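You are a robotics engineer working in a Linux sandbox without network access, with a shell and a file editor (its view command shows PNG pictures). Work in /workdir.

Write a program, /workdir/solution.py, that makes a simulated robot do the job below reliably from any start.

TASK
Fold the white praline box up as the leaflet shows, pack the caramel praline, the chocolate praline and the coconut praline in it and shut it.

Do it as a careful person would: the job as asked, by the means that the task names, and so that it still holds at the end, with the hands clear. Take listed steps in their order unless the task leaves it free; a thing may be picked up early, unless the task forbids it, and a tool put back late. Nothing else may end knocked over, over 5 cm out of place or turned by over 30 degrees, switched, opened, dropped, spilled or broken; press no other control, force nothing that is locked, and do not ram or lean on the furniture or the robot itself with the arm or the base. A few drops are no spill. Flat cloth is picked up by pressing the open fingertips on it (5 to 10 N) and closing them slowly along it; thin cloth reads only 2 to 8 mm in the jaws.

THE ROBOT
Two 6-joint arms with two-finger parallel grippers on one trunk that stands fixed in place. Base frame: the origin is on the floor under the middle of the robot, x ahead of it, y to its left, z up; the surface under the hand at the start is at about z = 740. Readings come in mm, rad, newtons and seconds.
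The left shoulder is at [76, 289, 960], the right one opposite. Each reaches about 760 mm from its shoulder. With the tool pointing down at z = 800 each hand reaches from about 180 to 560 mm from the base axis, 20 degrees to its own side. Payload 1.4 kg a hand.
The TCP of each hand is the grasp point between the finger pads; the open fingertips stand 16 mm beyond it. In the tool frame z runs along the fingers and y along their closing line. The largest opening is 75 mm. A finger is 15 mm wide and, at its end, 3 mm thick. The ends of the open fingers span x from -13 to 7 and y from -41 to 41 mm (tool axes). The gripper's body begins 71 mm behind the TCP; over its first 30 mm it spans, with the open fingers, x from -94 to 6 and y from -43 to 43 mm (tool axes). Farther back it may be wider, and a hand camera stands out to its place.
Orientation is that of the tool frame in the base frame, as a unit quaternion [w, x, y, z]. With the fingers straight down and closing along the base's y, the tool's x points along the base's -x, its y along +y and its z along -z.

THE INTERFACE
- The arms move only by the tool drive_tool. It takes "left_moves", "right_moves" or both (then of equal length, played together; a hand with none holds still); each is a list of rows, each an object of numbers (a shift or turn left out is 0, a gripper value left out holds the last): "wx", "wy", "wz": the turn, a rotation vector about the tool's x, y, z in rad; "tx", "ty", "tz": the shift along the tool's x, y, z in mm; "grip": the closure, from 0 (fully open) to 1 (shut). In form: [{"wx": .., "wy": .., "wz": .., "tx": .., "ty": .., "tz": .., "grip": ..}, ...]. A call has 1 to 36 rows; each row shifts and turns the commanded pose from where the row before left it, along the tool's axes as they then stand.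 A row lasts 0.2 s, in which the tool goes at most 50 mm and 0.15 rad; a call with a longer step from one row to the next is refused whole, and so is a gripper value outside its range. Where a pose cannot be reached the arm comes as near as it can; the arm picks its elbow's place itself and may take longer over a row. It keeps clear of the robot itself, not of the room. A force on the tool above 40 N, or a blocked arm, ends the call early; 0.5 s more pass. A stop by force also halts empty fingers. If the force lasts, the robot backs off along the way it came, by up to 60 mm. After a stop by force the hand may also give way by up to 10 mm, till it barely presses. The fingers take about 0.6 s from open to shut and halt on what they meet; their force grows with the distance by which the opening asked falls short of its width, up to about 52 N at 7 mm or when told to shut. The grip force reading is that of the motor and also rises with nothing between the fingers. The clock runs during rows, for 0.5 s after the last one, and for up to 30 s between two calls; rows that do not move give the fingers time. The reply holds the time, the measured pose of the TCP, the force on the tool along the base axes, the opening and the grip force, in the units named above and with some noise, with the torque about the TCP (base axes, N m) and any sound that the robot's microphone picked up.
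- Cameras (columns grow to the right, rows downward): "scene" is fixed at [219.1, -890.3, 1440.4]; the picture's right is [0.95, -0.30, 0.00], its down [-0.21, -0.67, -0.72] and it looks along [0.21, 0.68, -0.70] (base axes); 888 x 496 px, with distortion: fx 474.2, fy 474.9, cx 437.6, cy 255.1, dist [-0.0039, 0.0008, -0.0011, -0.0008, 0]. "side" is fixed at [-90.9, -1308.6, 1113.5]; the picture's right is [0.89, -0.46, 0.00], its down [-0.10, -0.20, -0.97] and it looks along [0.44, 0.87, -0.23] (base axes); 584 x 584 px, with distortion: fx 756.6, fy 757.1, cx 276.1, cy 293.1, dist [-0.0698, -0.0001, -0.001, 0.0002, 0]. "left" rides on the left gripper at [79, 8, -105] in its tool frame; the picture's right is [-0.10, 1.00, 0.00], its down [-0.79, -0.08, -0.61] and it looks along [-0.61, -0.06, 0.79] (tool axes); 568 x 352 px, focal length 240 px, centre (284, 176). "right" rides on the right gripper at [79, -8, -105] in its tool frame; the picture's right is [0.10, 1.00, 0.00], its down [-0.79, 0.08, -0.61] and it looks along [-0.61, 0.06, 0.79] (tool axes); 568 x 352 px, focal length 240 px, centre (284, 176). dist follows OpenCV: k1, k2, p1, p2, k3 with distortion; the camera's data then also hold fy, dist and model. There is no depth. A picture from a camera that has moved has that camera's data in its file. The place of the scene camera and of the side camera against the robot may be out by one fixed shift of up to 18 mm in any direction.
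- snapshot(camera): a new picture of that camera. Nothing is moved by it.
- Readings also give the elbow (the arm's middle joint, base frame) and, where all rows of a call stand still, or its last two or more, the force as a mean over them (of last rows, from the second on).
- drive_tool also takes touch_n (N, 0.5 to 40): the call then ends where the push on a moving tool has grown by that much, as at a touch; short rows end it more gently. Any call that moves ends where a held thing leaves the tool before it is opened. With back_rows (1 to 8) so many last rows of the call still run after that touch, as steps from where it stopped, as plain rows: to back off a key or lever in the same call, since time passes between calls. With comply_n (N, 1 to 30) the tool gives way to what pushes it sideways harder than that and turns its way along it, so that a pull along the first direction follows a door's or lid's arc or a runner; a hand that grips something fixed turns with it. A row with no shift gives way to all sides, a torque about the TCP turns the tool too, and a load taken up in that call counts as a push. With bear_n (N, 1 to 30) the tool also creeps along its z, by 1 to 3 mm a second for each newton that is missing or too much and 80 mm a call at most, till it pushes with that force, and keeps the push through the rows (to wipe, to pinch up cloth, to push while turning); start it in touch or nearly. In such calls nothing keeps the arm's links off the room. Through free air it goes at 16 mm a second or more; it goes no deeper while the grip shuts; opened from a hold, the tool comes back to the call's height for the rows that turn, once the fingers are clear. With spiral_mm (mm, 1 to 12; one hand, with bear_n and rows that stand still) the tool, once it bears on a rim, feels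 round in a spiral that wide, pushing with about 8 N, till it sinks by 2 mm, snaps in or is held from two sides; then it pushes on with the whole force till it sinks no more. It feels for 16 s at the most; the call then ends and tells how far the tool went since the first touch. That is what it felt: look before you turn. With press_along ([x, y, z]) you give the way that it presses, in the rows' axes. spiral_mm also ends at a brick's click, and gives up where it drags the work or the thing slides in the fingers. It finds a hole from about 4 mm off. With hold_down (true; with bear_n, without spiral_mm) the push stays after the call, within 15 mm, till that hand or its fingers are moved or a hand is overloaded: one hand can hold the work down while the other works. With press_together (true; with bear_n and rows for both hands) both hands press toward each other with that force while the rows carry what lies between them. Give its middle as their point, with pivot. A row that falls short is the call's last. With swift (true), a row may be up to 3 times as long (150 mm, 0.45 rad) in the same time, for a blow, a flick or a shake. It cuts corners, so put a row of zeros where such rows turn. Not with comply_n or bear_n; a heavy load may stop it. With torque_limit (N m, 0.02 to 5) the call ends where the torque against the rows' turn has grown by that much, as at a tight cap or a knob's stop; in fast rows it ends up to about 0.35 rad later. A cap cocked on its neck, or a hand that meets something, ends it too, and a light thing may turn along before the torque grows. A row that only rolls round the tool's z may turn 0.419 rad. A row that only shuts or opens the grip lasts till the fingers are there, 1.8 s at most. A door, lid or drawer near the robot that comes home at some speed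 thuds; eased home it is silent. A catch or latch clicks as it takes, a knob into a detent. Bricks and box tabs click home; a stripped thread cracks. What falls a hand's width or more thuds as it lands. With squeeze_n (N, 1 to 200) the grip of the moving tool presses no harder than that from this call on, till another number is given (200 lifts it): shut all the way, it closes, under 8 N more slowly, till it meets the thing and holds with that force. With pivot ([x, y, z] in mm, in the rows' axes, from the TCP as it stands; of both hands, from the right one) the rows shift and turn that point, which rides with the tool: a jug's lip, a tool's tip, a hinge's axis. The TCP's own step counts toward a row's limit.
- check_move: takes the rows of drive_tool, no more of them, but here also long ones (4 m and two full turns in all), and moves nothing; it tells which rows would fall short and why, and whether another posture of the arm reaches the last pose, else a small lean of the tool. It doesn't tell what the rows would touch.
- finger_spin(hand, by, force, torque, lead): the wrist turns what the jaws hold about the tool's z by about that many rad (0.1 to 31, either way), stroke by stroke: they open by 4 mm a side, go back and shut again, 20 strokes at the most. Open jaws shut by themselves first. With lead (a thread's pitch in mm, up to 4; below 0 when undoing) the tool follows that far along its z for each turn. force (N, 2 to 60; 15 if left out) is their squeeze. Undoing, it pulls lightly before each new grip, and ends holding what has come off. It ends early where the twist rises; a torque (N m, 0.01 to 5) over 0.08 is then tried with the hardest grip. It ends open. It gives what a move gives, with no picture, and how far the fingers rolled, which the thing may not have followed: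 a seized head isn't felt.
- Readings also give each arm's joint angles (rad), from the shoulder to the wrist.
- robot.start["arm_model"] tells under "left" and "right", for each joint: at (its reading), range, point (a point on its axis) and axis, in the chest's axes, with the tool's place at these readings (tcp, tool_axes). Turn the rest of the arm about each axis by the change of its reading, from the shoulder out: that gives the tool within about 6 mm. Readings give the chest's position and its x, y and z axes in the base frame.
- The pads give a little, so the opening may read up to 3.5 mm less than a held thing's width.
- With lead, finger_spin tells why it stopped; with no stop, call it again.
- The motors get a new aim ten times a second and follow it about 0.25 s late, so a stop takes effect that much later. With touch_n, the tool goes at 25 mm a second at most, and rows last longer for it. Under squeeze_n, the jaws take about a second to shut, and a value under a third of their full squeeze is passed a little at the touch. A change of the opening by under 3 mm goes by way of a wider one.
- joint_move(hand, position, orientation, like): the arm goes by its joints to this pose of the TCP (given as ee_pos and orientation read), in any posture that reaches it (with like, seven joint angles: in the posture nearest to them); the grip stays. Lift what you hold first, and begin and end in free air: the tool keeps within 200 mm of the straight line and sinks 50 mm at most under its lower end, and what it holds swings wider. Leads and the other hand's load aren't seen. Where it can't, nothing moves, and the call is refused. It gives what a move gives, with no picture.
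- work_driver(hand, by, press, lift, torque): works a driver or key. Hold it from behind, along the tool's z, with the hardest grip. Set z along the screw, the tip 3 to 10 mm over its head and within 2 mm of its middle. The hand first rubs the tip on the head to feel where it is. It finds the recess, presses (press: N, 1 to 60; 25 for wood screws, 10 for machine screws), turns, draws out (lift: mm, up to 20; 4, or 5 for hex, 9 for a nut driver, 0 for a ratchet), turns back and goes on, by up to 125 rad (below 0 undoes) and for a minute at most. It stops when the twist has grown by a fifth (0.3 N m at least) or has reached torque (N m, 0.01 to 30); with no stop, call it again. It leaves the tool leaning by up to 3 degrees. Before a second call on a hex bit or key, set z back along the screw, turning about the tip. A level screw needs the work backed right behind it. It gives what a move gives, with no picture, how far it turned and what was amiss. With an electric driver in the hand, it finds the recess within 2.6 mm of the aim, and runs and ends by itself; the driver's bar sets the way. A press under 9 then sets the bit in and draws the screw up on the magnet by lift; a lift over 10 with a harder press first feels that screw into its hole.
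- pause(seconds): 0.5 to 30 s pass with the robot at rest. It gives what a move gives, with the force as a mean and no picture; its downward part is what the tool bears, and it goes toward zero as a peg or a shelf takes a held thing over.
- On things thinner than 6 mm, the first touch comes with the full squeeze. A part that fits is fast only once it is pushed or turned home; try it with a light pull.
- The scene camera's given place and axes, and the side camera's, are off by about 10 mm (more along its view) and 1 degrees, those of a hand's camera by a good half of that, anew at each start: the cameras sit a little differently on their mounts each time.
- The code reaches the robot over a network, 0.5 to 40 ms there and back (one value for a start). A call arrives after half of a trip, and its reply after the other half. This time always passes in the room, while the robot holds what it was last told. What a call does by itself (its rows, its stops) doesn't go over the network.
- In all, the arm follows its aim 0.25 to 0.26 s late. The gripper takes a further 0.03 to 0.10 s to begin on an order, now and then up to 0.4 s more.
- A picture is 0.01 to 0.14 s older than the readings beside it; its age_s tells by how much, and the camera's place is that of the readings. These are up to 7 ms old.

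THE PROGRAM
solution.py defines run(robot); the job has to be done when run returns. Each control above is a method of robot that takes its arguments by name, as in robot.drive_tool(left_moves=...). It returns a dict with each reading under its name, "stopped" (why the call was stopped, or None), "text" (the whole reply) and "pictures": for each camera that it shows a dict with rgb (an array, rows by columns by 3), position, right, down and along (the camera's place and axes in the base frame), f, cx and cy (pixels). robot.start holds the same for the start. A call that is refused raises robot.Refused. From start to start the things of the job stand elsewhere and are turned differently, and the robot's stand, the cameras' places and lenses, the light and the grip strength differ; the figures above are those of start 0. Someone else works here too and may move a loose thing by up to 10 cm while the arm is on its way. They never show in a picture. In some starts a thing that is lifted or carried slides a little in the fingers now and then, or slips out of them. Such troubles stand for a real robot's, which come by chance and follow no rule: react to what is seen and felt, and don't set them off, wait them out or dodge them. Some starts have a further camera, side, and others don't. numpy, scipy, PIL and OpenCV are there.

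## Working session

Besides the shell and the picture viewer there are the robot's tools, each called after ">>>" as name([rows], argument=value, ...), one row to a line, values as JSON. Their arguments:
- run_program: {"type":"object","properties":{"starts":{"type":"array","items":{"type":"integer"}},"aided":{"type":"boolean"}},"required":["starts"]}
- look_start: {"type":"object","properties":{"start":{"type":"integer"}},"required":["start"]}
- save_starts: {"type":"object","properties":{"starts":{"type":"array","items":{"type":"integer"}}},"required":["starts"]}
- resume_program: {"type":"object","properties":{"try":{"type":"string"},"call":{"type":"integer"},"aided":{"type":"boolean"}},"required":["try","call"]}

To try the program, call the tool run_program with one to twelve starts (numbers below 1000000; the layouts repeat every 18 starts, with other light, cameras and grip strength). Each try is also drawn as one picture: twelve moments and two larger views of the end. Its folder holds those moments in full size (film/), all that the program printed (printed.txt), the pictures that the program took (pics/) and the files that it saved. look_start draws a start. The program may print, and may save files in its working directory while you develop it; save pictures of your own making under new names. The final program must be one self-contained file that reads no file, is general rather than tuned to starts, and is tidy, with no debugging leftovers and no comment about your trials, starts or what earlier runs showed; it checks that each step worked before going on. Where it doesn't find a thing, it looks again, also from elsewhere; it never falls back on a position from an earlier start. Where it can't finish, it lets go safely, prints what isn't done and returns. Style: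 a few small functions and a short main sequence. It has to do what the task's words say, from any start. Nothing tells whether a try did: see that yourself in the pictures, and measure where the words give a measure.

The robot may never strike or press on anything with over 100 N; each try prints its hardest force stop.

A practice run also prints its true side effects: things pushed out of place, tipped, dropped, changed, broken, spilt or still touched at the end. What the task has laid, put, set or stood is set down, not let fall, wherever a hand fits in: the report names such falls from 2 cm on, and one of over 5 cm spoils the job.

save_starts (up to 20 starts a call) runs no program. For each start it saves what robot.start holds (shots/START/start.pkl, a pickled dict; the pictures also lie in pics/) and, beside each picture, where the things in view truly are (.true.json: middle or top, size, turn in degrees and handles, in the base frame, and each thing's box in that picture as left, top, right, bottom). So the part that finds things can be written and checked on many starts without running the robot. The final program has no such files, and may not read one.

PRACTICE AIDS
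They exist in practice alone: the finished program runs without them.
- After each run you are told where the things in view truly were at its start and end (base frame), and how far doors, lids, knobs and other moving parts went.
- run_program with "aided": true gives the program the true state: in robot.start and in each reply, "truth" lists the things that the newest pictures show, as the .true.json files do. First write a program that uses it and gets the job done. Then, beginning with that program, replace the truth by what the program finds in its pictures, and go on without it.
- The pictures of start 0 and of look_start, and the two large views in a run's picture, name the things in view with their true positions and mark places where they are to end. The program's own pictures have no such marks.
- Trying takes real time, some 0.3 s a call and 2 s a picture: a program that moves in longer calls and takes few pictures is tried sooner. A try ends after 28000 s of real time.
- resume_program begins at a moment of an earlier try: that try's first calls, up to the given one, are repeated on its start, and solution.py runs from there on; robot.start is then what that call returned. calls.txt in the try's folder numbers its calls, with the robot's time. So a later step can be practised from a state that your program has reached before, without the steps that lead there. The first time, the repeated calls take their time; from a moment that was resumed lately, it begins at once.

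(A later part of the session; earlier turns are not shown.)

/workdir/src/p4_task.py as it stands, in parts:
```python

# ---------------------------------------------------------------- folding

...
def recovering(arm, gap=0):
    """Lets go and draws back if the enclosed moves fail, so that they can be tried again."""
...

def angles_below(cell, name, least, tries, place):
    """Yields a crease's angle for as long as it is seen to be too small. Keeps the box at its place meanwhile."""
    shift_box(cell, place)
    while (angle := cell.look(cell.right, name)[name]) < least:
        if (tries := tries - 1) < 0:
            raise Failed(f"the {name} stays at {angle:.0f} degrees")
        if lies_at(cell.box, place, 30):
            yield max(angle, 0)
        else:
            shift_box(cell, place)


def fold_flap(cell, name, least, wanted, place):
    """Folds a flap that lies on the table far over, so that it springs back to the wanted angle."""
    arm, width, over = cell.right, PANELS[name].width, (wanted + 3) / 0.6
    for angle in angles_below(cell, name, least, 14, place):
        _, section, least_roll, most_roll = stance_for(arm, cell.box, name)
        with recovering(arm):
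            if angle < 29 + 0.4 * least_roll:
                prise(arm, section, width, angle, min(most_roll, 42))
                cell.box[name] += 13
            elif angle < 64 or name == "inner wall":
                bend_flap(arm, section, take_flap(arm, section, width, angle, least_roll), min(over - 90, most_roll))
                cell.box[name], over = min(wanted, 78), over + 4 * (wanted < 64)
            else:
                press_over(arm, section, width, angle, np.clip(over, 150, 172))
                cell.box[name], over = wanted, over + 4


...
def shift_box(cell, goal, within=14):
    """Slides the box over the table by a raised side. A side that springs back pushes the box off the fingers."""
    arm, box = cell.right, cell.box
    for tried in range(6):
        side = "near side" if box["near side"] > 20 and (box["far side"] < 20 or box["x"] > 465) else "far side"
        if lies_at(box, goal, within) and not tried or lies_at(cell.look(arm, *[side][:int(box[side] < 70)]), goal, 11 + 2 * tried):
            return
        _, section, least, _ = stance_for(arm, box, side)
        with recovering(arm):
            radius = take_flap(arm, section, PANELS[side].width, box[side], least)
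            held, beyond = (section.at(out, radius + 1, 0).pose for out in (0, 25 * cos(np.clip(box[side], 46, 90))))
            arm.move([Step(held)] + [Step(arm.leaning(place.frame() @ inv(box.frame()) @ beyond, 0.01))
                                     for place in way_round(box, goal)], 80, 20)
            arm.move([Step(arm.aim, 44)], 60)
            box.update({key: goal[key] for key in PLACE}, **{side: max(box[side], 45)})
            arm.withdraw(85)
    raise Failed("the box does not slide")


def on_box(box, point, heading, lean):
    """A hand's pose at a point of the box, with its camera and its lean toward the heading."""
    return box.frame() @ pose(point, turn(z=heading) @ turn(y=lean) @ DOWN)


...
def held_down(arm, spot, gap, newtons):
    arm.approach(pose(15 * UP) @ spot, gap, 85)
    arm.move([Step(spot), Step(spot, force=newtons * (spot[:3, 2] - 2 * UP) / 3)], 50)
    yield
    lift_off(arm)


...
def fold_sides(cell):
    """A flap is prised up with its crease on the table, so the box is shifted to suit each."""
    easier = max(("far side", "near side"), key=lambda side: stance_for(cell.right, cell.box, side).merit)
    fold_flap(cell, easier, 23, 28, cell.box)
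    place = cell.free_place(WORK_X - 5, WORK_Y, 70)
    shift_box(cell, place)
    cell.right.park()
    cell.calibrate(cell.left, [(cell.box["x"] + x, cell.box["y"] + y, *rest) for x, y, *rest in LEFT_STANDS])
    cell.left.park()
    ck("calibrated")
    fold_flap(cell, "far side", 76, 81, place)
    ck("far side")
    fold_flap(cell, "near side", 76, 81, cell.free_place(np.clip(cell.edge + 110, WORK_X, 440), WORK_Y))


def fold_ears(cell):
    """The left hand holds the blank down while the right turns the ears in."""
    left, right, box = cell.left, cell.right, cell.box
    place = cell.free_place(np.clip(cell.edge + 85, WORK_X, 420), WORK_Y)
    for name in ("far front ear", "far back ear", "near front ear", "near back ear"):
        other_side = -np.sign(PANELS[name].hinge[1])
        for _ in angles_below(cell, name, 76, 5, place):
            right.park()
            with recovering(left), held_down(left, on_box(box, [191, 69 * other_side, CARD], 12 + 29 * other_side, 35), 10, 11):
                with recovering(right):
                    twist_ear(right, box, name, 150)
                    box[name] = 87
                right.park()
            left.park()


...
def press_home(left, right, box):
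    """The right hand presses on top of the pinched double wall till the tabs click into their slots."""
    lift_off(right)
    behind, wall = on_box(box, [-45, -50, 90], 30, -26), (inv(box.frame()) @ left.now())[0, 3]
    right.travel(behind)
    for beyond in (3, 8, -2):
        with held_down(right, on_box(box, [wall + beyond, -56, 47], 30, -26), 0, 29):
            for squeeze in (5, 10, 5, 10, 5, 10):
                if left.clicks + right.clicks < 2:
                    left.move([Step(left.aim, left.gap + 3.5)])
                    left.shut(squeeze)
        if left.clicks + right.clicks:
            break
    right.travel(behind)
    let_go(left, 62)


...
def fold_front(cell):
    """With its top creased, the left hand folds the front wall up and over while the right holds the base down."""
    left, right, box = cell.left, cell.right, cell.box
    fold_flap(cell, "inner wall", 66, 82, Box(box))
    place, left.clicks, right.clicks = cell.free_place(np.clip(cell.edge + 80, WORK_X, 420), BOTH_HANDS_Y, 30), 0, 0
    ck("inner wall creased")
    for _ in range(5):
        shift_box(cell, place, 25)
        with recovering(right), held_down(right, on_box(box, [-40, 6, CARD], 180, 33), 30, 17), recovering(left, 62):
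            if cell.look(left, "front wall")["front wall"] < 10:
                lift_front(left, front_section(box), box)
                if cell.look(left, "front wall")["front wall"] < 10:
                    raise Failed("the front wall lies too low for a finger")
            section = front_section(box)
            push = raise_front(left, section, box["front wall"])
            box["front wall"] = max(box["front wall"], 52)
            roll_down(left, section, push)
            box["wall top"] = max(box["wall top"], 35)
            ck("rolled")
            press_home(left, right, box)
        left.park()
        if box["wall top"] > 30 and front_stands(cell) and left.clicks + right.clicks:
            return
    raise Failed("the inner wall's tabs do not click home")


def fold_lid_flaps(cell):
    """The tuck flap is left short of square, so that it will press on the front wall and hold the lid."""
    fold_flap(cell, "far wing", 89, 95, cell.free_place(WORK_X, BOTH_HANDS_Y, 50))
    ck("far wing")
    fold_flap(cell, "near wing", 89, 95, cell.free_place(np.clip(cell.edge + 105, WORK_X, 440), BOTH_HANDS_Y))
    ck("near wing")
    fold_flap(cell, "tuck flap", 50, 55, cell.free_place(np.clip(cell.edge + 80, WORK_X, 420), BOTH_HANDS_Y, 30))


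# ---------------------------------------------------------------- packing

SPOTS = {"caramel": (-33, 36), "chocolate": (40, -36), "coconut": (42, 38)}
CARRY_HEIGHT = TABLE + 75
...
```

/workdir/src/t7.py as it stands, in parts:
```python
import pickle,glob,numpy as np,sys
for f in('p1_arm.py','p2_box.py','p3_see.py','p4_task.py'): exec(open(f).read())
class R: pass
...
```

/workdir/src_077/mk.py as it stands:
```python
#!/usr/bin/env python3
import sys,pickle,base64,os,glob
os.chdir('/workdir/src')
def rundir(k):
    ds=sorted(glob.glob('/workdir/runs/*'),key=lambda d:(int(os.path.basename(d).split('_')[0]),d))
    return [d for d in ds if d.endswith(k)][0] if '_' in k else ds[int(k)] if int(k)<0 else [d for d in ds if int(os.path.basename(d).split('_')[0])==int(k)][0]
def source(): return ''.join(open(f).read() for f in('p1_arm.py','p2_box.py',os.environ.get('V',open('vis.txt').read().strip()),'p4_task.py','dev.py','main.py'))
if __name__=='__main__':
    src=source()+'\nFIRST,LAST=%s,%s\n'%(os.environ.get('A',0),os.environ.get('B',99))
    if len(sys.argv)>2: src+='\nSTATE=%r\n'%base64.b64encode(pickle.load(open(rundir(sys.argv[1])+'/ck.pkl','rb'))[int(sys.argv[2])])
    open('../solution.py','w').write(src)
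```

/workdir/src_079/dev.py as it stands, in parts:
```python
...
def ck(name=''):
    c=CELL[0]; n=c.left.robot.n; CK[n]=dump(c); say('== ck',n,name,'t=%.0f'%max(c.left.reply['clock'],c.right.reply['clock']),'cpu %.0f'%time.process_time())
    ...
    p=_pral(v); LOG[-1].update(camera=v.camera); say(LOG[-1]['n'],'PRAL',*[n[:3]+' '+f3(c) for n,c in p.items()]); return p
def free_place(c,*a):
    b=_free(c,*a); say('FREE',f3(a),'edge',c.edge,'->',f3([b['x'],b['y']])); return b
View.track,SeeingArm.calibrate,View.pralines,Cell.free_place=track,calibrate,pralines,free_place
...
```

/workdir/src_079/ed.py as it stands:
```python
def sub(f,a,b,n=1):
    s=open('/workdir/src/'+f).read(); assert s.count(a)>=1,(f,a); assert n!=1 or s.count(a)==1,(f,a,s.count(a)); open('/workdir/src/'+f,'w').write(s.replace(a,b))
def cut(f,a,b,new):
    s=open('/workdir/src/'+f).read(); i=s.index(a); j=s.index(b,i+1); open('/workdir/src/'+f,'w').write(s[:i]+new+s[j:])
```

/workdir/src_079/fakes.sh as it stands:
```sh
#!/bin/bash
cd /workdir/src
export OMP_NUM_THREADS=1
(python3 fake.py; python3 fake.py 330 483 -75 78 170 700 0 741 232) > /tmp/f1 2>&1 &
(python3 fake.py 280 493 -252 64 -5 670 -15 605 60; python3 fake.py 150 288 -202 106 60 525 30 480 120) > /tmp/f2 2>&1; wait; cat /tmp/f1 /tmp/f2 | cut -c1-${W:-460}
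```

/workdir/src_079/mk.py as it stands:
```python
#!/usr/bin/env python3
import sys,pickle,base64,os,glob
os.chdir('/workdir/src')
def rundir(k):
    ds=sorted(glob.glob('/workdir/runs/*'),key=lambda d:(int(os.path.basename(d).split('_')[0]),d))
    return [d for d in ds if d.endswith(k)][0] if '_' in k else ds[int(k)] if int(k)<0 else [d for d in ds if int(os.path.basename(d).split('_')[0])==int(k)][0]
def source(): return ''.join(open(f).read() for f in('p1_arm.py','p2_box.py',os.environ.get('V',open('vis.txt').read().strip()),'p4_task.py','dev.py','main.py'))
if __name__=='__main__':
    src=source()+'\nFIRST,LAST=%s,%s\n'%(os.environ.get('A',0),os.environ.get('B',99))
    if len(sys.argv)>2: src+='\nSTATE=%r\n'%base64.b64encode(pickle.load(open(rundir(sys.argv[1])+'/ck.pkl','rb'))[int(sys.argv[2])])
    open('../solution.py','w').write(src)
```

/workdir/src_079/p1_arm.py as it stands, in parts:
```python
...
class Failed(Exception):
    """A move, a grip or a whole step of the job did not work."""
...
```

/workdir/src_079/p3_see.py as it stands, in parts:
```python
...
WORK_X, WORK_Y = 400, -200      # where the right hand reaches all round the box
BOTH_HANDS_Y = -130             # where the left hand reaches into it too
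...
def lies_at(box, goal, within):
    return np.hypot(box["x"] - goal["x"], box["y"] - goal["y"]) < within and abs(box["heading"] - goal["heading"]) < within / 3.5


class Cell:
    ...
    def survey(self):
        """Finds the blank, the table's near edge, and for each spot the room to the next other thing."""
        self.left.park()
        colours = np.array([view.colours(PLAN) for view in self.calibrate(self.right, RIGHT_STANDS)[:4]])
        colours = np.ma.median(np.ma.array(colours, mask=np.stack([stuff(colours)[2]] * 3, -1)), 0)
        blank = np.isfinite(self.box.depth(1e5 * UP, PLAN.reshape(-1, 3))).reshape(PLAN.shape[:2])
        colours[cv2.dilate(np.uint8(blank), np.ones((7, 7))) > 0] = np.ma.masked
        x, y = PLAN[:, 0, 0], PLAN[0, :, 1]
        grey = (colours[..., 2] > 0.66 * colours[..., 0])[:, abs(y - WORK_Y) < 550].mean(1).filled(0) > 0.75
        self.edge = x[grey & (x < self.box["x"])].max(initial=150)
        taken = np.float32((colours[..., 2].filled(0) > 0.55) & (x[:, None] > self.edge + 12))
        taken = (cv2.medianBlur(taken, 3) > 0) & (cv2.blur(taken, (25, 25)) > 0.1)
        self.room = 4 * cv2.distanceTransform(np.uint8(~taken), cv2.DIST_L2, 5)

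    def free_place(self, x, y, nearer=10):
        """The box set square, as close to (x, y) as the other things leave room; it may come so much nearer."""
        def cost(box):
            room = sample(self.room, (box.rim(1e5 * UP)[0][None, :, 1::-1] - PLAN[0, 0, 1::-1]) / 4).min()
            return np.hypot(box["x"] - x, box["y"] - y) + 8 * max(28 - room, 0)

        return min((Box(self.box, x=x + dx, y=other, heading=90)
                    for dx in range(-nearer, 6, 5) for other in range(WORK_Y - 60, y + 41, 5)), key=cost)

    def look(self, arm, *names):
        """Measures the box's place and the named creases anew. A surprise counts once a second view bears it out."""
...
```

View /workdir/view/a.png

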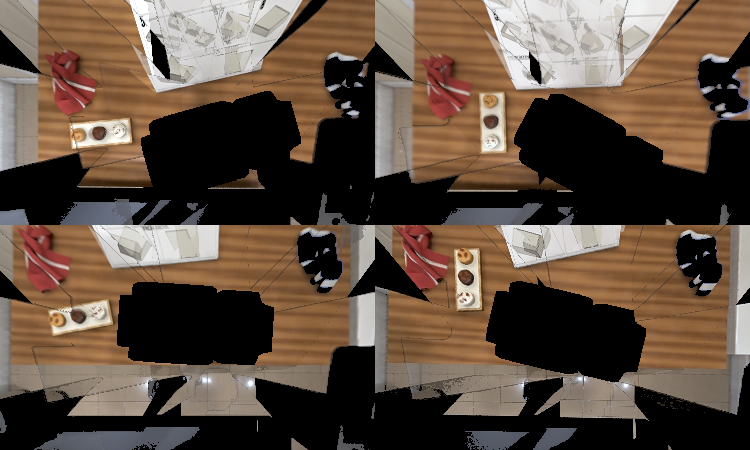

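```bash
cd /workdir/src && export OMP_NUM_THREADS=1 && python3 - <<'E'
from ed import *
sub('p3_see.py','.mean(1).filled(0) > 0.75','.mean(1).filled(0) > 0.5')
sub('p3_see.py','''    def free_place(self, x, y, nearer=10):
        """The box set square, as close to (x, y) as the other things leave room; it may come so much nearer."""''','''    def clear_of_edge(self, distance, farthest=420):
        return np.clip(self.edge + distance, WORK_X, farthest)

    def free_place(self, x, y, nearer=10, heading=90):
        """The box as close to (x, y) as the other things leave room; it may come so much nearer."""''')
sub('p3_see.py','y=other, heading=90)','y=other, heading=heading)')
sub('p4_task.py','np.clip(cell.edge + 110, WORK_X, 440)','cell.clear_of_edge(108, 440)')
sub('p4_task.py','np.clip(cell.edge + 85, WORK_X, 420)','cell.clear_of_edge(85)')
sub('p4_task.py','cell.free_place(np.clip(cell.edge + 80, WORK_X, 420), BOTH_HANDS_Y, 30), 0, 0','cell.free_place(cell.clear_of_edge(70), BOTH_HANDS_Y - 30, 30), 0, 0')
cut('p4_task.py','def fold_lid_flaps','# ------','''def fold_lid_flaps(cell):
    """The tuck flap is left short of square, so that it will press on the front wall and hold the lid."""
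    x = cell.clear_of_edge(70)
    off_the_edge = np.clip((cell.edge + 125 - x) / 4.6, 0, 13)
    fold_flap(cell, "far wing", 90, 95, cell.free_place(WORK_X, BOTH_HANDS_Y, 50))
    ck("far wing")
    fold_flap(cell, "near wing", 90, 95, cell.free_place(x, BOTH_HANDS_Y, heading=90 + off_the_edge))
    ck("near wing")
    fold_flap(cell, "tuck flap", 51, 55, cell.free_place(x, BOTH_HANDS_Y, 30))


''')
cut('p4_task.py','def angles_below','def fold_flap','''def angles_below(cell, name, least, tries, place):
    """Yields a crease's angle for as long as it is seen to be too small. Keeps the box at its place meanwhile."""
    shift_box(cell, place)
    for tried in range(tries + 1):
        angle = cell.look(cell.right, name)[name]
        if angle >= least - tried / 3:
            return
        if not lies_at(cell.box, place, 30):
            shift_box(cell, place)
        elif tried < tries:
            yield max(angle, 0)
    raise Failed(f"the {name} stays at {angle:.0f} degrees")


''')
sub('p4_task.py','fold_flap(cell, easier, 23, 28, cell.box)','fold_flap(cell, easier, 24, 28, cell.box)')
sub('p4_task.py','''    for beyond in (3, 8, -2):
        with held_down(right, on_box(box, [wall + beyond, -56, 47], 30, -26), 0, 29):''','''    for beyond, newtons in ((3, 29), (4, 26), (8, 27), (-2, 27)):
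        with recovering(right), held_down(right, on_box(box, [wall + beyond, -56, 47], 30, -26), 0, newtons):''')
sub('p4_task.py','box["x"] > 465','box["x"] > 450')
E
./mk.py; sed -i 's/python3 fake.py 330 483/python3 fake.py 336 483/' fakes.sh; W=900 ./fakes.sh
```

```text
BEND 11 48;BEND 12 48;BEND 10 48;EXC TypeError: free_place() got an unexpected keyword argument 'heading' ['run:1423', 'main:1432', 'fold_lid_flaps:1153'];== ck 418 end t=684 cpu 8;clearance [(8, 'twist_earfar front ear', 'r', '102,-28,-103', '-94,47,-87'), (36, 'twist_earnear front ear', 'r', '-94,-47,-87', '-94,-47,-87'), (31, 'press_hom/held_down/approach', 'r', '6,-42,-66', '-94,-16,-87'), (31, 'held_down/approach/travel', 'r', '6,-42,-66', '-94,-16,-87'), (27, 'press_hom/held_down', 'r', '102,-28,-103', '-94,47,-120'), (27, 'press_hom', 'l', '-94,47,-120', '102,-28,-103'), (27, 'press_hom/held_down/lift_off', 'r', '102,-28,-103', '-94,47,-120'), (31, 'held_down/lift_off/withdraw', 'r', '6,-40,-45', '-94,0,-87')]
BEND 11 48;BEND 10 39;BEND 10 48;EXC TypeError: free_place() got an unexpected keyword argument 'heading' ['run:1423', 'main:1432', 'fold_lid_flaps:1153'];== ck 459 end t=744 cpu 12;clearance [(9, 'twist_earfar front ear', 'r', '102,28,-103', '-94,47,-87'), (36, 'twist_earnear front ear', 'r', '-94,-47,-87', '-94,-47,-87'), (31, 'press_hom/held_down/approach', 'r', '6,-42,-66', '-94,-16,-87'), (31, 'held_down/approach/travel', 'r', '6,-42,-66', '-94,-16,-87'), (27, 'press_hom/held_down', 'r', '102,-28,-103', '-94,47,-120'), (27, 'press_hom', 'l', '-94,47,-120', '102,-28,-103'), (27, 'press_hom/held_down/lift_off', 'r', '102,-28,-103', '-94,47,-120'), (31, 'held_down/lift_off/withdraw', 'r', '6,-40,-45', '-94,0,-87')]
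BEND 11 48;BEND 12 48;BEND 10 48;EXC TypeError: free_place() got an unexpected keyword argument 'heading' ['run:1423', 'main:1432', 'fold_lid_flaps:1153'];== ck 418 end t=683 cpu 9;clearance [(9, 'twist_earfar front ear', 'r', '102,28,-103', '-94,47,-87'), (36, 'twist_earnear front ear', 'r', '-94,-47,-87', '-94,-47,-87'), (31, 'press_hom/held_down/approach', 'r', '6,-42,-66', '-94,-16,-87'), (31, 'held_down/approach/travel', 'r', '6,-42,-66', '-94,-16,-87'), (27, 'press_hom/held_down', 'r', '102,-28,-103', '-94,47,-120'), (27, 'press_hom', 'l', '-94,47,-120', '102,-28,-103'), (27, 'press_hom/held_down/lift_off', 'r', '102,-28,-103', '-94,47,-120'), (31, 'held_down/lift_off/withdraw', 'r', '6,-40,-45', '-94,0,-87')]
BEND 10 48;BEND 19 48;BEND 10 48;EXC TypeError: free_place() got an unexpected keyword argument 'heading' ['run:1423', 'main:1432', 'fold_lid_flaps:1153'];== ck 433 end t=702 cpu 7;clearance [(8, 'twist_earfar front ear', 'r', '102,-28,-103', '-94,47,-87'), (36, 'twist_earnear front ear', 'r', '-94,-47,-87', '-94,-47,-87'), (31, 'press_hom/held_down/approach', 'r', '6,-42,-66', '-94,-16,-87'), (31, 'held_down/approach/travel', 'r', '6,-42,-66', '-94,-16,-87'), (27, 'press_hom/held_down', 'r', '102,-28,-103', '-94,47,-120'), (27, 'press_hom', 'l', '-94,47,-120', '102,-28,-103'), (27, 'press_hom/held_down/lift_off', 'r', '102,-28,-103', '-94,47,-120'), (31, 'held_down/lift_off/withdraw', 'r', '6,-40,-45', '-94,0,-87')]
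```

```bash
cd /workdir/src && export OMP_NUM_THREADS=1 && sed -i 's/def free_place(c,\*a):/def free_place(c,*a,**k):/; s/b=_free(c,\*a);/b=_free(c,*a,**k);/' dev.py && ./mk.py; W=330 ./fakes.sh
```

```text
BEND 11 48;BEND 12 48;BEND 10 48;BEND 18 45;BEND 11 7;== ck 632 end t=1034 cpu 12;clearance [(8, 'twist_earfar front ear', 'r', '102,-28,-103', '-94,47,-87'), (36, 'twist_earnear front ear', 'r', '-94,-47,-87', '-94,-47,-87'), (31, 'press_hom/held_down/approach', 'r', '6,-42,-66', '-94,-16,-87'), (31, 'held_down/approach/travel'
BEND 11 48;BEND 10 39;BEND 10 48;BEND 15 39;BEND 11 7;== ck 701 end t=1130 cpu 20;clearance [(9, 'twist_earfar front ear', 'r', '102,28,-103', '-94,47,-87'), (36, 'twist_earnear front ear', 'r', '-94,-47,-87', '-94,-47,-87'), (31, 'press_hom/held_down/approach', 'r', '6,-42,-66', '-94,-16,-87'), (31, 'held_down/approach/travel',
BEND 11 48;BEND 12 48;BEND 10 48;BEND 17 45;BEND 10 7;== ck 632 end t=1030 cpu 14;clearance [(9, 'twist_earfar front ear', 'r', '102,28,-103', '-94,47,-87'), (36, 'twist_earnear front ear', 'r', '-94,-47,-87', '-94,-47,-87'), (31, 'press_hom/held_down/approach', 'r', '6,-42,-66', '-94,-16,-87'), (31, 'held_down/approach/travel',
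BEND 10 48;BEND 19 48;BEND 10 48;BEND 17 48;BEND 12 7;== ck 662 end t=1067 cpu 11;clearance [(8, 'twist_earfar front ear', 'r', '102,-28,-103', '-94,47,-87'), (36, 'twist_earnear front ear', 'r', '-94,-47,-87', '-94,-47,-87'), (31, 'press_hom/held_down/approach', 'r', '6,-42,-66', '-94,-16,-87'), (31, 'held_down/approach/travel'
```

>>> run_program(starts=[4,3,8,12], aided=true)

```text
start 4: the program ran to its end; ended at 1238 s after 734 calls; force stops 1, the hardest at 40 N; side effects: none; picture: runs/080_start4/film.png
truly, at the start (base frame, mm): white praline box middle [483.0, -75.0, 741.0], turned 168.0 degrees; caramel praline middle [741.0, 232.0, 758.0], turned -86.0 degrees; white praline box inside top [483.0, -76.0, 743.0], turned 168.0 degrees; chocolate praline middle [662.0, 227.0, 758.0], turned -46.0 degrees; coconut praline middle [582.0, 222.0, 758.0], turned -6.0 degrees; white praline box right side middle [364.0, -49.0, 741.0], turned to 0.0 degrees (shut 90.0, open 0.0); white praline box right back ear middle [338.0, -172.0, 741.0], turned to 0.0 degrees (shut 90.0, open 0.0); white praline box right front ear middle [391.0, 76.0, 741.0], turned to -0.0 degrees (shut 90.0, open 0.0); white praline box inner wall middle [522.0, 104.0, 741.0], turned to 0.0 degrees (shut 90.0, open 0.0); white praline box wall top middle [516.0, 77.0, 741.0], turned to -0.0 degrees (shut 90.0, open 0.0); white praline box back wall middle [456.0, -198.0, 741.0], turned to -0.0 degrees (shut 90.0, open 0.0); white praline box front wall middle [510.0, 49.0, 741.0], turned to -0.0 degrees (shut 90.0, open 0.0); white praline box right lid wing middle [321.0, -297.0, 741.0], turned to 0.0 degrees (shut 90.0, open 0.0); white praline box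 lid middle [431.0, -317.0, 741.0], turned to -0.0 degrees (shut 90.0, open 0.0); praline board middle [662.0, 227.0, 745.0], turned 94.0 degrees; white praline box left side middle [602.0, -100.0, 741.0], turned to 0.0 degrees (shut 90.0, open 0.0)
truly, at the end (base frame, mm): white praline box middle [401.0, -116.0, 741.0], turned -179.0 degrees; caramel praline middle [360.0, -151.0, 751.0], turned -132.0 degrees; white praline box inside top [401.0, -118.0, 743.0], turned -179.0 degrees; chocolate praline middle [428.0, -75.0, 751.0], turned -84.0 degrees; coconut praline middle [363.0, -72.0, 751.0], turned -32.0 degrees; white praline box right back ear middle [335.0, -216.0, 766.0], turned to 89.5 degrees (shut 90.0, open 0.0); white praline box back wall middle [403.0, -219.0, 767.0], turned to 87.6 degrees (shut 90.0, open 0.0); white praline box left back ear middle [471.0, -213.0, 767.0], turned to 89.4 degrees (shut 90.0, open 0.0); white praline box lid middle [401.0, -123.0, 788.0], turned to 94.4 degrees (shut 90.0, open 0.0); white praline box right lid wing middle [310.0, -122.0, 768.0], turned to 92.1 degrees (shut 90.0, open 0.0); white praline box right side middle [305.0, -118.0, 767.0], turned to 90.5 degrees (shut 90.0, open 0.0); white praline box wall top middle [399.0, -17.0, 792.0], turned to 80.0 degrees (shut 90.0, open 0.0); white praline box right front ear middle [332.0, -19.0, 766.0], turned to 89.6 degrees (shut 90.0, open 0.0); white praline box front wall middle [399.0, -14.0, 767.0], turned to 89.5 degrees (shut 90.0, open 0.0); white praline box inner wall middle [399.0, -21.0, 768.0], turned to 99.1 degrees (shut 90.0, open 0.0); praline board middle [662.0, 225.0, 745.0], turned 94.0 degrees
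truly, parts that move: white praline box right side turns from 90 (shut) to 0 (open) degrees: 0 at the start, 0 to 130.5 on the way, 90.5 at the end; white praline box right back ear turns from 90 (shut) to 0 (open) degrees: 0 at the start, 0 to 149.7 on the way, 89.5 at the end; white praline box right front ear turns from 90 (shut) to 0 (open) degrees: -0 at the start, -0.8 to 149.3 on the way, 89.6 at the end; white praline box inner wall turns from 90 (shut) to 0 (open) degrees: 0 at the start, -0.1 to 134.9 on the way, 99.1 at the end; white praline box wall top turns from 90 (shut) to 0 (open) degrees: -0 at the start, -0.7 to 82.8 on the way, 80 at the end; white praline box back wall turns from 90 (shut) to 0 (open) degrees: -0 at the start, -2 to 90.5 on the way, 87.6 at the end; white praline box front wall turns from 90 (shut) to 0 (open) degrees: -0 at the start, -2.2 to 92.4 on the way, 89.5 at the end; white praline box right lid wing turns from 90 (shut) to 0 (open) degrees: 0 at the start, 0 to 155.4 on the way, 92.1 at the end

start 3: the program ran to its end; ended at 1188 s after 718 calls; force stops 4, the hardest at 40 N; side effects: none; picture: runs/080_start3/film.png
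truly, at the start (base frame, mm): white praline box middle [288.0, -202.0, 741.0], turned -164.0 degrees; caramel praline middle [338.0, 266.0, 758.0], turned 6.0 degrees; white praline box inside top [289.0, -203.0, 743.0], turned -164.0 degrees; chocolate praline middle [346.0, 187.0, 758.0], turned 46.0 degrees; coconut praline middle [355.0, 107.0, 758.0], turned 86.0 degrees; white praline box front wall middle [253.0, -80.0, 741.0], turned to -0.0 degrees (shut 90.0, open 0.0); white praline box left front ear middle [369.0, -45.0, 741.0], turned to -0.0 degrees (shut 90.0, open 0.0); white praline box wall top middle [245.0, -53.0, 741.0], turned to -0.0 degrees (shut 90.0, open 0.0); white praline box inner wall middle [237.0, -26.0, 741.0], turned to 0.0 degrees (shut 90.0, open 0.0); white praline box left side middle [405.0, -167.0, 741.0], turned to 0.0 degrees (shut 90.0, open 0.0); praline board middle [346.0, 187.0, 745.0], turned -174.0 degrees; white praline box right side middle [172.0, -236.0, 741.0], turned to 0.0 degrees (shut 90.0, open 0.0); white praline box back wall middle [324.0, -323.0, 741.0], turned to -0.0 degrees (shut 90.0, open 0.0); white praline box left back ear middle [440.0, -289.0, 741.0], turned to 0.0 degrees (shut 90.0, open 0.0); white praline box right back ear middle [207.0, -357.0, 741.0], turned to 0.0 degrees (shut 90.0, open 0.0); praline box leaflet middle [649.0, -212.0, 873.0], turned -77.0 degrees
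truly, at the end (base frame, mm): white praline box middle [375.0, -128.0, 741.0], turned -177.0 degrees; caramel praline middle [343.0, -161.0, 751.0], turned -13.0 degrees; white praline box inside top [375.0, -130.0, 743.0], turned -177.0 degrees; chocolate praline middle [414.0, -89.0, 751.0], turned 50.0 degrees; coconut praline middle [337.0, -90.0, 751.0], turned 81.0 degrees; praline board middle [346.0, 187.0, 745.0], turned -174.0 degrees; white praline box right back ear middle [312.0, -230.0, 767.0], turned to 89.4 degrees (shut 90.0, open 0.0); white praline box back wall middle [380.0, -231.0, 767.0], turned to 87.5 degrees (shut 90.0, open 0.0); red napkin middle [551.0, 310.0, 753.0], its own corners [[619.0, 294.0, 741.0], [626.0, 374.0, 751.0], [450.0, 289.0, 741.0], [558.0, 210.0, 742.0]], 35% lying open; white praline box left back ear middle [449.0, -223.0, 767.0], turned to 89.4 degrees (shut 90.0, open 0.0); white praline box lid middle [376.0, -135.0, 789.0], turned to 93.9 degrees (shut 90.0, open 0.0); white praline box right lid wing middle [284.0, -137.0, 769.0], turned to 90.1 degrees (shut 90.0, open 0.0); white praline box right side middle [279.0, -133.0, 767.0], turned to 89.8 degrees (shut 90.0, open 0.0); white praline box left lid wing middle [468.0, -128.0, 769.0], turned to 87.9 degrees (shut 90.0, open 0.0); white praline box wall top middle [370.0, -30.0, 792.0], turned to 79.5 degrees (shut 90.0, open 0.0); white praline box left side middle [472.0, -123.0, 767.0], turned to 89.5 degrees (shut 90.0, open 0.0)
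truly, parts that move: white praline box front wall turns from 90 (shut) to 0 (open) degrees: -0 at the start, -1.6 to 90.8 on the way, 89.6 at the end; white praline box left front ear turns from 90 (shut) to 0 (open) degrees: -0 at the start, -3.9 to 148.1 on the way, 89.6 at the end; white praline box wall top turns from 90 (shut) to 0 (open) degrees: -0 at the start, -4.2 to 82.8 on the way, 79.5 at the end; white praline box inner wall turns from 90 (shut) to 0 (open) degrees: 0 at the start, 0 to 133.2 on the way, 100.8 at the end; white praline box left side turns from 90 (shut) to 0 (open) degrees: 0 at the start, 0 to 137.3 on the way, 89.5 at the end; white praline box right side turns from 90 (shut) to 0 (open) degrees: 0 at the start, 0 to 136.1 on the way, 89.8 at the end; white praline box back wall turns from 90 (shut) to 0 (open) degrees: -0 at the start, -3.3 to 90.5 on the way, 87.5 at the end; white praline box left back ear turns from 90 (shut) to 0 (open) degrees: 0 at the start, -4 to 145.4 on the way, 89.4 at the end

start 8: the program ran to its end; ended at 1128 s after 661 calls; force stops 0; side effects: none; picture: runs/080_start8/film.png
truly, at the start (base frame, mm): white praline box middle [498.0, -171.0, 741.0], turned 158.0 degrees; caramel praline middle [420.0, 169.0, 758.0], turned 102.0 degrees; white praline box inside top [498.0, -172.0, 743.0], turned 158.0 degrees; chocolate praline middle [498.0, 186.0, 758.0], turned 142.0 degrees; coconut praline middle [577.0, 203.0, 758.0], turned -178.0 degrees; white praline box right side middle [386.0, -125.0, 741.0], turned to 0.0 degrees (shut 90.0, open 0.0); white praline box right back ear middle [339.0, -242.0, 741.0], turned to 0.0 degrees (shut 90.0, open 0.0);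 white praline box right front ear middle [433.0, -7.0, 741.0], turned to -0.0 degrees (shut 90.0, open 0.0); white praline box back wall middle [451.0, -288.0, 741.0], turned to -0.0 degrees (shut 90.0, open 0.0); white praline box right lid wing middle [301.0, -362.0, 741.0], turned to 0.0 degrees (shut 90.0, open 0.0); white praline box front wall middle [546.0, -53.0, 741.0], turned to -0.0 degrees (shut 90.0, open 0.0); white praline box wall top middle [556.0, -27.0, 741.0], turned to -0.0 degrees (shut 90.0, open 0.0); white praline box inner wall middle [567.0, -1.0, 741.0], turned to 0.0 degrees (shut 90.0, open 0.0); white praline box lid middle [406.0, -401.0, 741.0], turned to 0.0 degrees (shut 90.0, open 0.0); white praline box left side middle [611.0, -216.0, 741.0], turned to 0.0 degrees (shut 90.0, open 0.0); white praline box left back ear middle [564.0, -333.0, 741.0], turned to 0.0 degrees (shut 90.0, open 0.0)
truly, at the end (base frame, mm): white praline box middle [409.0, -135.0, 741.0], turned 177.0 degrees; caramel praline middle [369.0, -168.0, 751.0], turned 65.0 degrees; white praline box inside top [409.0, -137.0, 743.0], turned 177.0 degrees; chocolate praline middle [438.0, -99.0, 751.0], turned 108.0 degrees; coconut praline middle [368.0, -88.0, 751.0], turned 155.0 degrees; white praline box right back ear middle [336.0, -230.0, 766.0], turned to 89.5 degrees (shut 90.0, open 0.0); white praline box back wall middle [404.0, -237.0, 767.0], turned to 87.6 degrees (shut 90.0, open 0.0); praline board middle [498.0, 186.0, 745.0], turned -78.0 degrees; white praline box left back ear middle [473.0, -236.0, 767.0], turned to 89.5 degrees (shut 90.0, open 0.0); white praline box lid middle [409.0, -142.0, 788.0], turned to 94.4 degrees (shut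 90.0, open 0.0); white praline box right lid wing middle [318.0, -135.0, 768.0], turned to 92.5 degrees (shut 90.0, open 0.0); white praline box right side middle [313.0, -130.0, 767.0], turned to 90.1 degrees (shut 90.0, open 0.0); white praline box left lid wing middle [501.0, -144.0, 768.0], turned to 87.9 degrees (shut 90.0, open 0.0); white praline box left side middle [505.0, -140.0, 767.0], turned to 89.6 degrees (shut 90.0, open 0.0); white praline box wall top middle [414.0, -37.0, 792.0], turned to 78.3 degrees (shut 90.0, open 0.0); white praline box right front ear middle [347.0, -33.0, 766.0], turned to 89.6 degrees (shut 90.0, open 0.0)
truly, parts that move: white praline box right side turns from 90 (shut) to 0 (open) degrees: 0 at the start, 0 to 138.8 on the way, 90.1 at the end; white praline box right back ear turns from 90 (shut) to 0 (open) degrees: 0 at the start, -6.6 to 149.8 on the way, 89.5 at the end; white praline box right front ear turns from 90 (shut) to 0 (open) degrees: -0 at the start, -6.4 to 149.4 on the way, 89.6 at the end; white praline box back wall turns from 90 (shut) to 0 (open) degrees: -0 at the start, -2.9 to 90.5 on the way, 87.6 at the end; white praline box right lid wing turns from 90 (shut) to 0 (open) degrees: 0 at the start, 0 to 156.1 on the way, 92.5 at the end; white praline box front wall turns from 90 (shut) to 0 (open) degrees: -0 at the start, -2.3 to 90.7 on the way, 89.6 at the end; white praline box wall top turns from 90 (shut) to 0 (open) degrees: -0 at the start, -3.8 to 82.6 on the way, 78.3 at the end; white praline box inner wall turns from 90 (shut) to 0 (open) degrees: 0 at the start, 0 to 133.8 on the way, 100.8 at the end

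start 12: the program ran to its end; ended at 1521 s after 761 calls; force stops 0; side effects: none; picture: runs/080_start12/film.png
truly, at the start (base frame, mm): white praline box middle [491.0, -151.0, 741.0], turned 165.0 degrees; caramel praline middle [504.0, 151.0, 758.0], turned -114.0 degrees; white praline box inside top [490.0, -153.0, 743.0], turned 165.0 degrees; chocolate praline middle [431.0, 183.0, 758.0], turned -74.0 degrees; coconut praline middle [358.0, 215.0, 758.0], turned -34.0 degrees; white praline box right side middle [373.0, -120.0, 741.0], turned to 0.0 degrees (shut 90.0, open 0.0); white praline box right front ear middle [407.0, 4.0, 741.0], turned to -0.0 degrees (shut 90.0, open 0.0); white praline box right back ear middle [341.0, -241.0, 741.0], turned to 0.0 degrees (shut 90.0, open 0.0); white praline box front wall middle [524.0, -29.0, 741.0], turned to -0.0 degrees (shut 90.0, open 0.0); white praline box back wall middle [458.0, -274.0, 741.0], turned to -0.0 degrees (shut 90.0, open 0.0); white praline box wall top middle [531.0, -1.0, 741.0], turned to -0.0 degrees (shut 90.0, open 0.0); white praline box right lid wing middle [318.0, -365.0, 741.0], turned to 0.0 degrees (shut 90.0, open 0.0); white praline box inner wall middle [538.0, 26.0, 741.0], turned to 0.0 degrees (shut 90.0, open 0.0); praline board middle [431.0, 183.0, 745.0], turned 66.0 degrees; white praline box lid middle [426.0, -391.0, 741.0], turned to 0.0 degrees (shut 90.0, open 0.0); white praline box left side middle [608.0, -183.0, 741.0], turned to 0.0 degrees (shut 90.0, open 0.0)
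truly, at the end (base frame, mm): white praline box middle [440.0, -147.0, 741.0], turned -171.0 degrees; caramel praline middle [504.0, 151.0, 758.0], turned -114.0 degrees; white praline box inside top [440.0, -149.0, 743.0], turned -171.0 degrees; chocolate praline middle [431.0, 183.0, 758.0], turned -74.0 degrees; coconut praline middle [358.0, 215.0, 758.0], turned -34.0 degrees; white praline box inner wall middle [422.0, -39.0, 797.0], turned to 75.2 degrees (shut 90.0, open 0.0); white praline box right side middle [340.0, -164.0, 766.0], turned to 80.0 degrees (shut 90.0, open 0.0); white praline box right front ear middle [352.0, -60.0, 771.0], turned to 86.0 degrees (shut 90.0, open 0.0); white praline box wall top middle [418.0, -16.0, 785.0], turned to 30.3 degrees (shut 90.0, open 0.0); white praline box right back ear middle [384.0, -258.0, 771.0], turned to 86.2 degrees (shut 90.0, open 0.0); white praline box front wall middle [421.0, -32.0, 761.0], turned to 52.5 degrees (shut 90.0, open 0.0); praline board middle [431.0, 183.0, 745.0], turned 66.0 degrees; white praline box left front ear middle [495.0, -36.0, 771.0], turned to 85.2 degrees (shut 90.0, open 0.0); white praline box left side middle [539.0, -130.0, 766.0], turned to 79.7 degrees (shut 90.0, open 0.0); white praline box left back ear middle [529.0, -236.0, 771.0], turned to 81.5 degrees (shut 90.0, open 0.0); white praline box back wall middle [461.0, -272.0, 742.0], turned to 0.1 degrees (shut 90.0, open 0.0)
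truly, parts that move: white praline box right side turns from 90 (shut) to 0 (open) degrees: 0 at the start, 0 to 138.8 on the way, 80 at the end; white praline box right front ear turns from 90 (shut) to 0 (open) degrees: -0 at the start, -6.4 to 149.6 on the way, 86 at the end; white praline box right back ear turns from 90 (shut) to 0 (open) degrees: 0 at the start, -6.6 to 150 on the way, 86.2 at the end; white praline box front wall turns from 90 (shut) to 0 (open) degrees: -0 at the start, -1.3 to 91.3 on the way, 52.5 at the end; white praline box back wall turns from 90 (shut) to 0 (open) degrees: -0 at the start, -2.6 to 1.2 on the way, 0.1 at the end; white praline box wall top turns from 90 (shut) to 0 (open) degrees: -0 at the start, -0.6 to 58.7 on the way, 30.3 at the end; white praline box right lid wing turns from 90 (shut) to 0 (open) degrees: 0 at the start, 0 to 0.1 on the way, 0 at the end; white praline box inner wall turns from 90 (shut) to 0 (open) degrees: 0 at the start, -0.1 to 132.7 on the way, 75.2 at the end
```

```bash
cd /workdir/src && ./o.py 4 | cut -c1-2300
```

```text
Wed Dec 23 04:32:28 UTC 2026
080_start12 [31 stage 0 t=24] 34:NS0 46:NS21 59:NS31 >395,-200 62:NS31 74:NS48 [97 calibrated t=135] 100:FS0 <the flap's edge is not held> 111:FS0 123:FS23 135:FS39 sh0.64 B48 148:FS80 [148 far side t=231] >400,-200 151 163 166:NS46 B48 179:NS80 [179 stage 1 t=274] >400,-200 182:FF-1 203:FF87 206:FB-1 227:FB85 230 242 245:NF0 266:NF88 269:NB-1 290:NB89 [290 stage 2 t=450] 293:IW1 305:IW16 317:IW27 B48 330:IW76 >400,-160 [330 inner wall creased t=528] 333 345 352:FW4(0) 364:FW16(11) [387 rolled t=618] 466:FW51 sh0.64 469:FW0(52) sh0.65 472:FW0(52) sh0.56 <PRINT BADLOOK False 4,0,0> 479:FW50 sh0.65 482:FW48(52) sh0.62 <the double wall is not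 between the fingers> 525:FW0(52) sh0.44 528:FW2(52) sh0.49 <PRINT BADLOOK False 2,0,0> 531 543:sh0.75 550:FW53 sh0.78 <the double wall is not between the fingers> 593:FW0(52) sh0.61 596:FW0(52) sh0.66 <PRINT BADLOOK False -2,-1,0> 603:FW49 sh0.63 [620 rolled t=1200] 699:FW41(53) sh0.69 702:FW0(53) sh0.66 705:FW45(53) sh0.63 712:FW51 sh0.64 715:FW46(52) sh0.61 <the double wall is not between the fingers> 758:FW0(52) sh0.61 761:FW0(52) sh0.64 <PRINT BADLOOK False -2,-1,1> <EXC Failed: the inner wall's tabs do not click home ['fold_front:1144']> [761 end t=1521]
080_start3 [31 stage 0 t=24] 34:FS0 46:FS2 58:FS25 >370,-215 61:FS25 73:FS47 [96 calibrated t=134] 99:FS47 B48 112:FS80 [112 far side t=158] >395,-200 115 127 130:NS0 <the right arm: row 1: 40 N > 141:NS0 <the right arm: row 11: 40 N > 150:NS0 <the right arm: row 12: 40 N > 159:NS0 171:NS21 183:NS36 B45 196:NS78 [196 stage 1 t=291] >395,-200 199:FF-1 220:FF87 223:FB-1 244:FB85 247:NF-1 268:NF88 271:NB-1 292:NB88 [292 stage 2 t=452] 295:IW1 307:IW10 sh0.74 319:IW24 B48 332:IW76 >400,-160 [332 inner wall creased t=529] 335 347 354:FW3 366:FW13 [395 rolled t=626] 415:FW86(90) [415 stage 3 t=653] >400,-130 418:sh0.66 430:sh0.63 433:FG0 445:FG14 457:FG32 B48 470:FG80 481:FG94 [481 far wing t=778] >400,-130 484:NW0 496:NW2 508:NW23 <the right arm: row 3: 40 N > 517:NW23 B45 530:NW76 541:NW81 544:NW81 555:NW89 [555 near wing t=923] >400,-130 558:TF1 570:TF13 582:TF31 B7 595:TF54 [595 stage 4 t=993] 600:sh0.77 Poah Pa Pa 621 Paoh Pah Pah 642 Paoh Pao Paoh [660 stage 5 t=1078] 664:BW1 LID0 672:TF52 sh0.71 [681 lid lifted t=1117] 688:BW24 LID0 [702 tucked t=1156] 715:BW88 LID94 [715 stage 6 t=1179] [718 end t=1188]
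080_start4 [31 stage 0 t=24] 34:NS2 46:NS19 <the right arm: row 15: 40 N > 55:NS19 67:NS32 >395,-200 70:NS31 82:NS47 [105 calibrated t=145] 108:FS0 120:FS23 132:FS37 B48 145:FS80 [145 far side t=229] >440,-200 148 160 163:NS46 B39 176:NS76 [176 stage 1 t=274] >417,-200 179:FF-1 202:FF89 205 217 220:FB-0 241:FB90 244:NF-0 265:NF88 268:NB1 289:NB89 [289 stage 2 t=455] 292:IW1 304:IW15 316:IW31 B48 329:IW78 >402,-160 [329 inner wall creased t=529] 332 344 351:FW3 363:FW13 [387 rolled t=644] <the left arm: row 1: the arm was blocked> 415:FW87 [415 stage 3 t=682] >400,-130 418:sh0.76 430:sh0.77 433:FG0 445:FG22 457:FG37 B48 470:FG81 481:FG96 [481 far wing t=808] >402,-130 484 496:sh0.62 499:NW0 511:NW21 523:NW35 B39 536:NW73 547:NW87 558:NW92 [558 near wing t=953] >402,-130 561:sh0.64 573 576:TF3 588:TF19 600:TF36 B7 613:TF54 [613 stage 4 t=1044] 618 Paoh Pa 637:sh0.75 Poh Ph Pho 658:sh0.75 Po Po Paoh [676 stage 5 t=1129] 680:BW1 LID0 688:TF52 [697 lid lifted t=1166] 704:BW23 LID0 [718 tucked t=1206] 731:BW88 LID94 [731 stage 6 t=1228] [734 end t=1238]
080_start8 [31 stage 0 t=24] 34:NS0 46:NS21 58:NS35 >395,-200 61:NS35 73:NS46 [96 calibrated t=133] 99:FS0 111:FS11 123:FS33 B48 136:FS80 [136 far side t=210] >400,-200 139:NS45 B48 152:NS80 [152 stage 1 t=236] >400,-200 155:FF-1 176:FF84 179:FB-1 200:FB89 203:NF-1 224:NF88 227:NB-1 248:NB89 [248 stage 2 t=395] 251:IW3 263:IW10 275:IW22 287:IW37 B48 300:IW76 >400,-160 [300 inner wall creased t=498] 303 315 322:FW3 334:FW16 [352 rolled t=585] 370:FW87 [370 stage 3 t=610] >400,-130 373:sh0.75 385:sh0.65 388:FG0 400:FG7 412:FG28 B48 425:FG81 436:FG92 [436 far wing t=733] >400,-130 439:NW0 451:NW6 463:NW26 B48 476:NW80 487:NW87 498:NW93 [498 near wing t=863] >400,-130 501:TF1 513:TF13 525:TF31 B7 538:TF54 [538 stage 4 t=939] 543:sh0.70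 Paoh Pa Pa 564:sh0.63 Poh Poh Ph 585:sh0.71 Po Po Paoh [603 stage 5 t=1020] 607:BW1 LID0 615:TF52 [624 lid lifted t=1058] 631:BW24 LID0 [645 tucked t=1097] 658:BW87 LID95 [658 stage 6 t=1119] [661 end t=1128]
```

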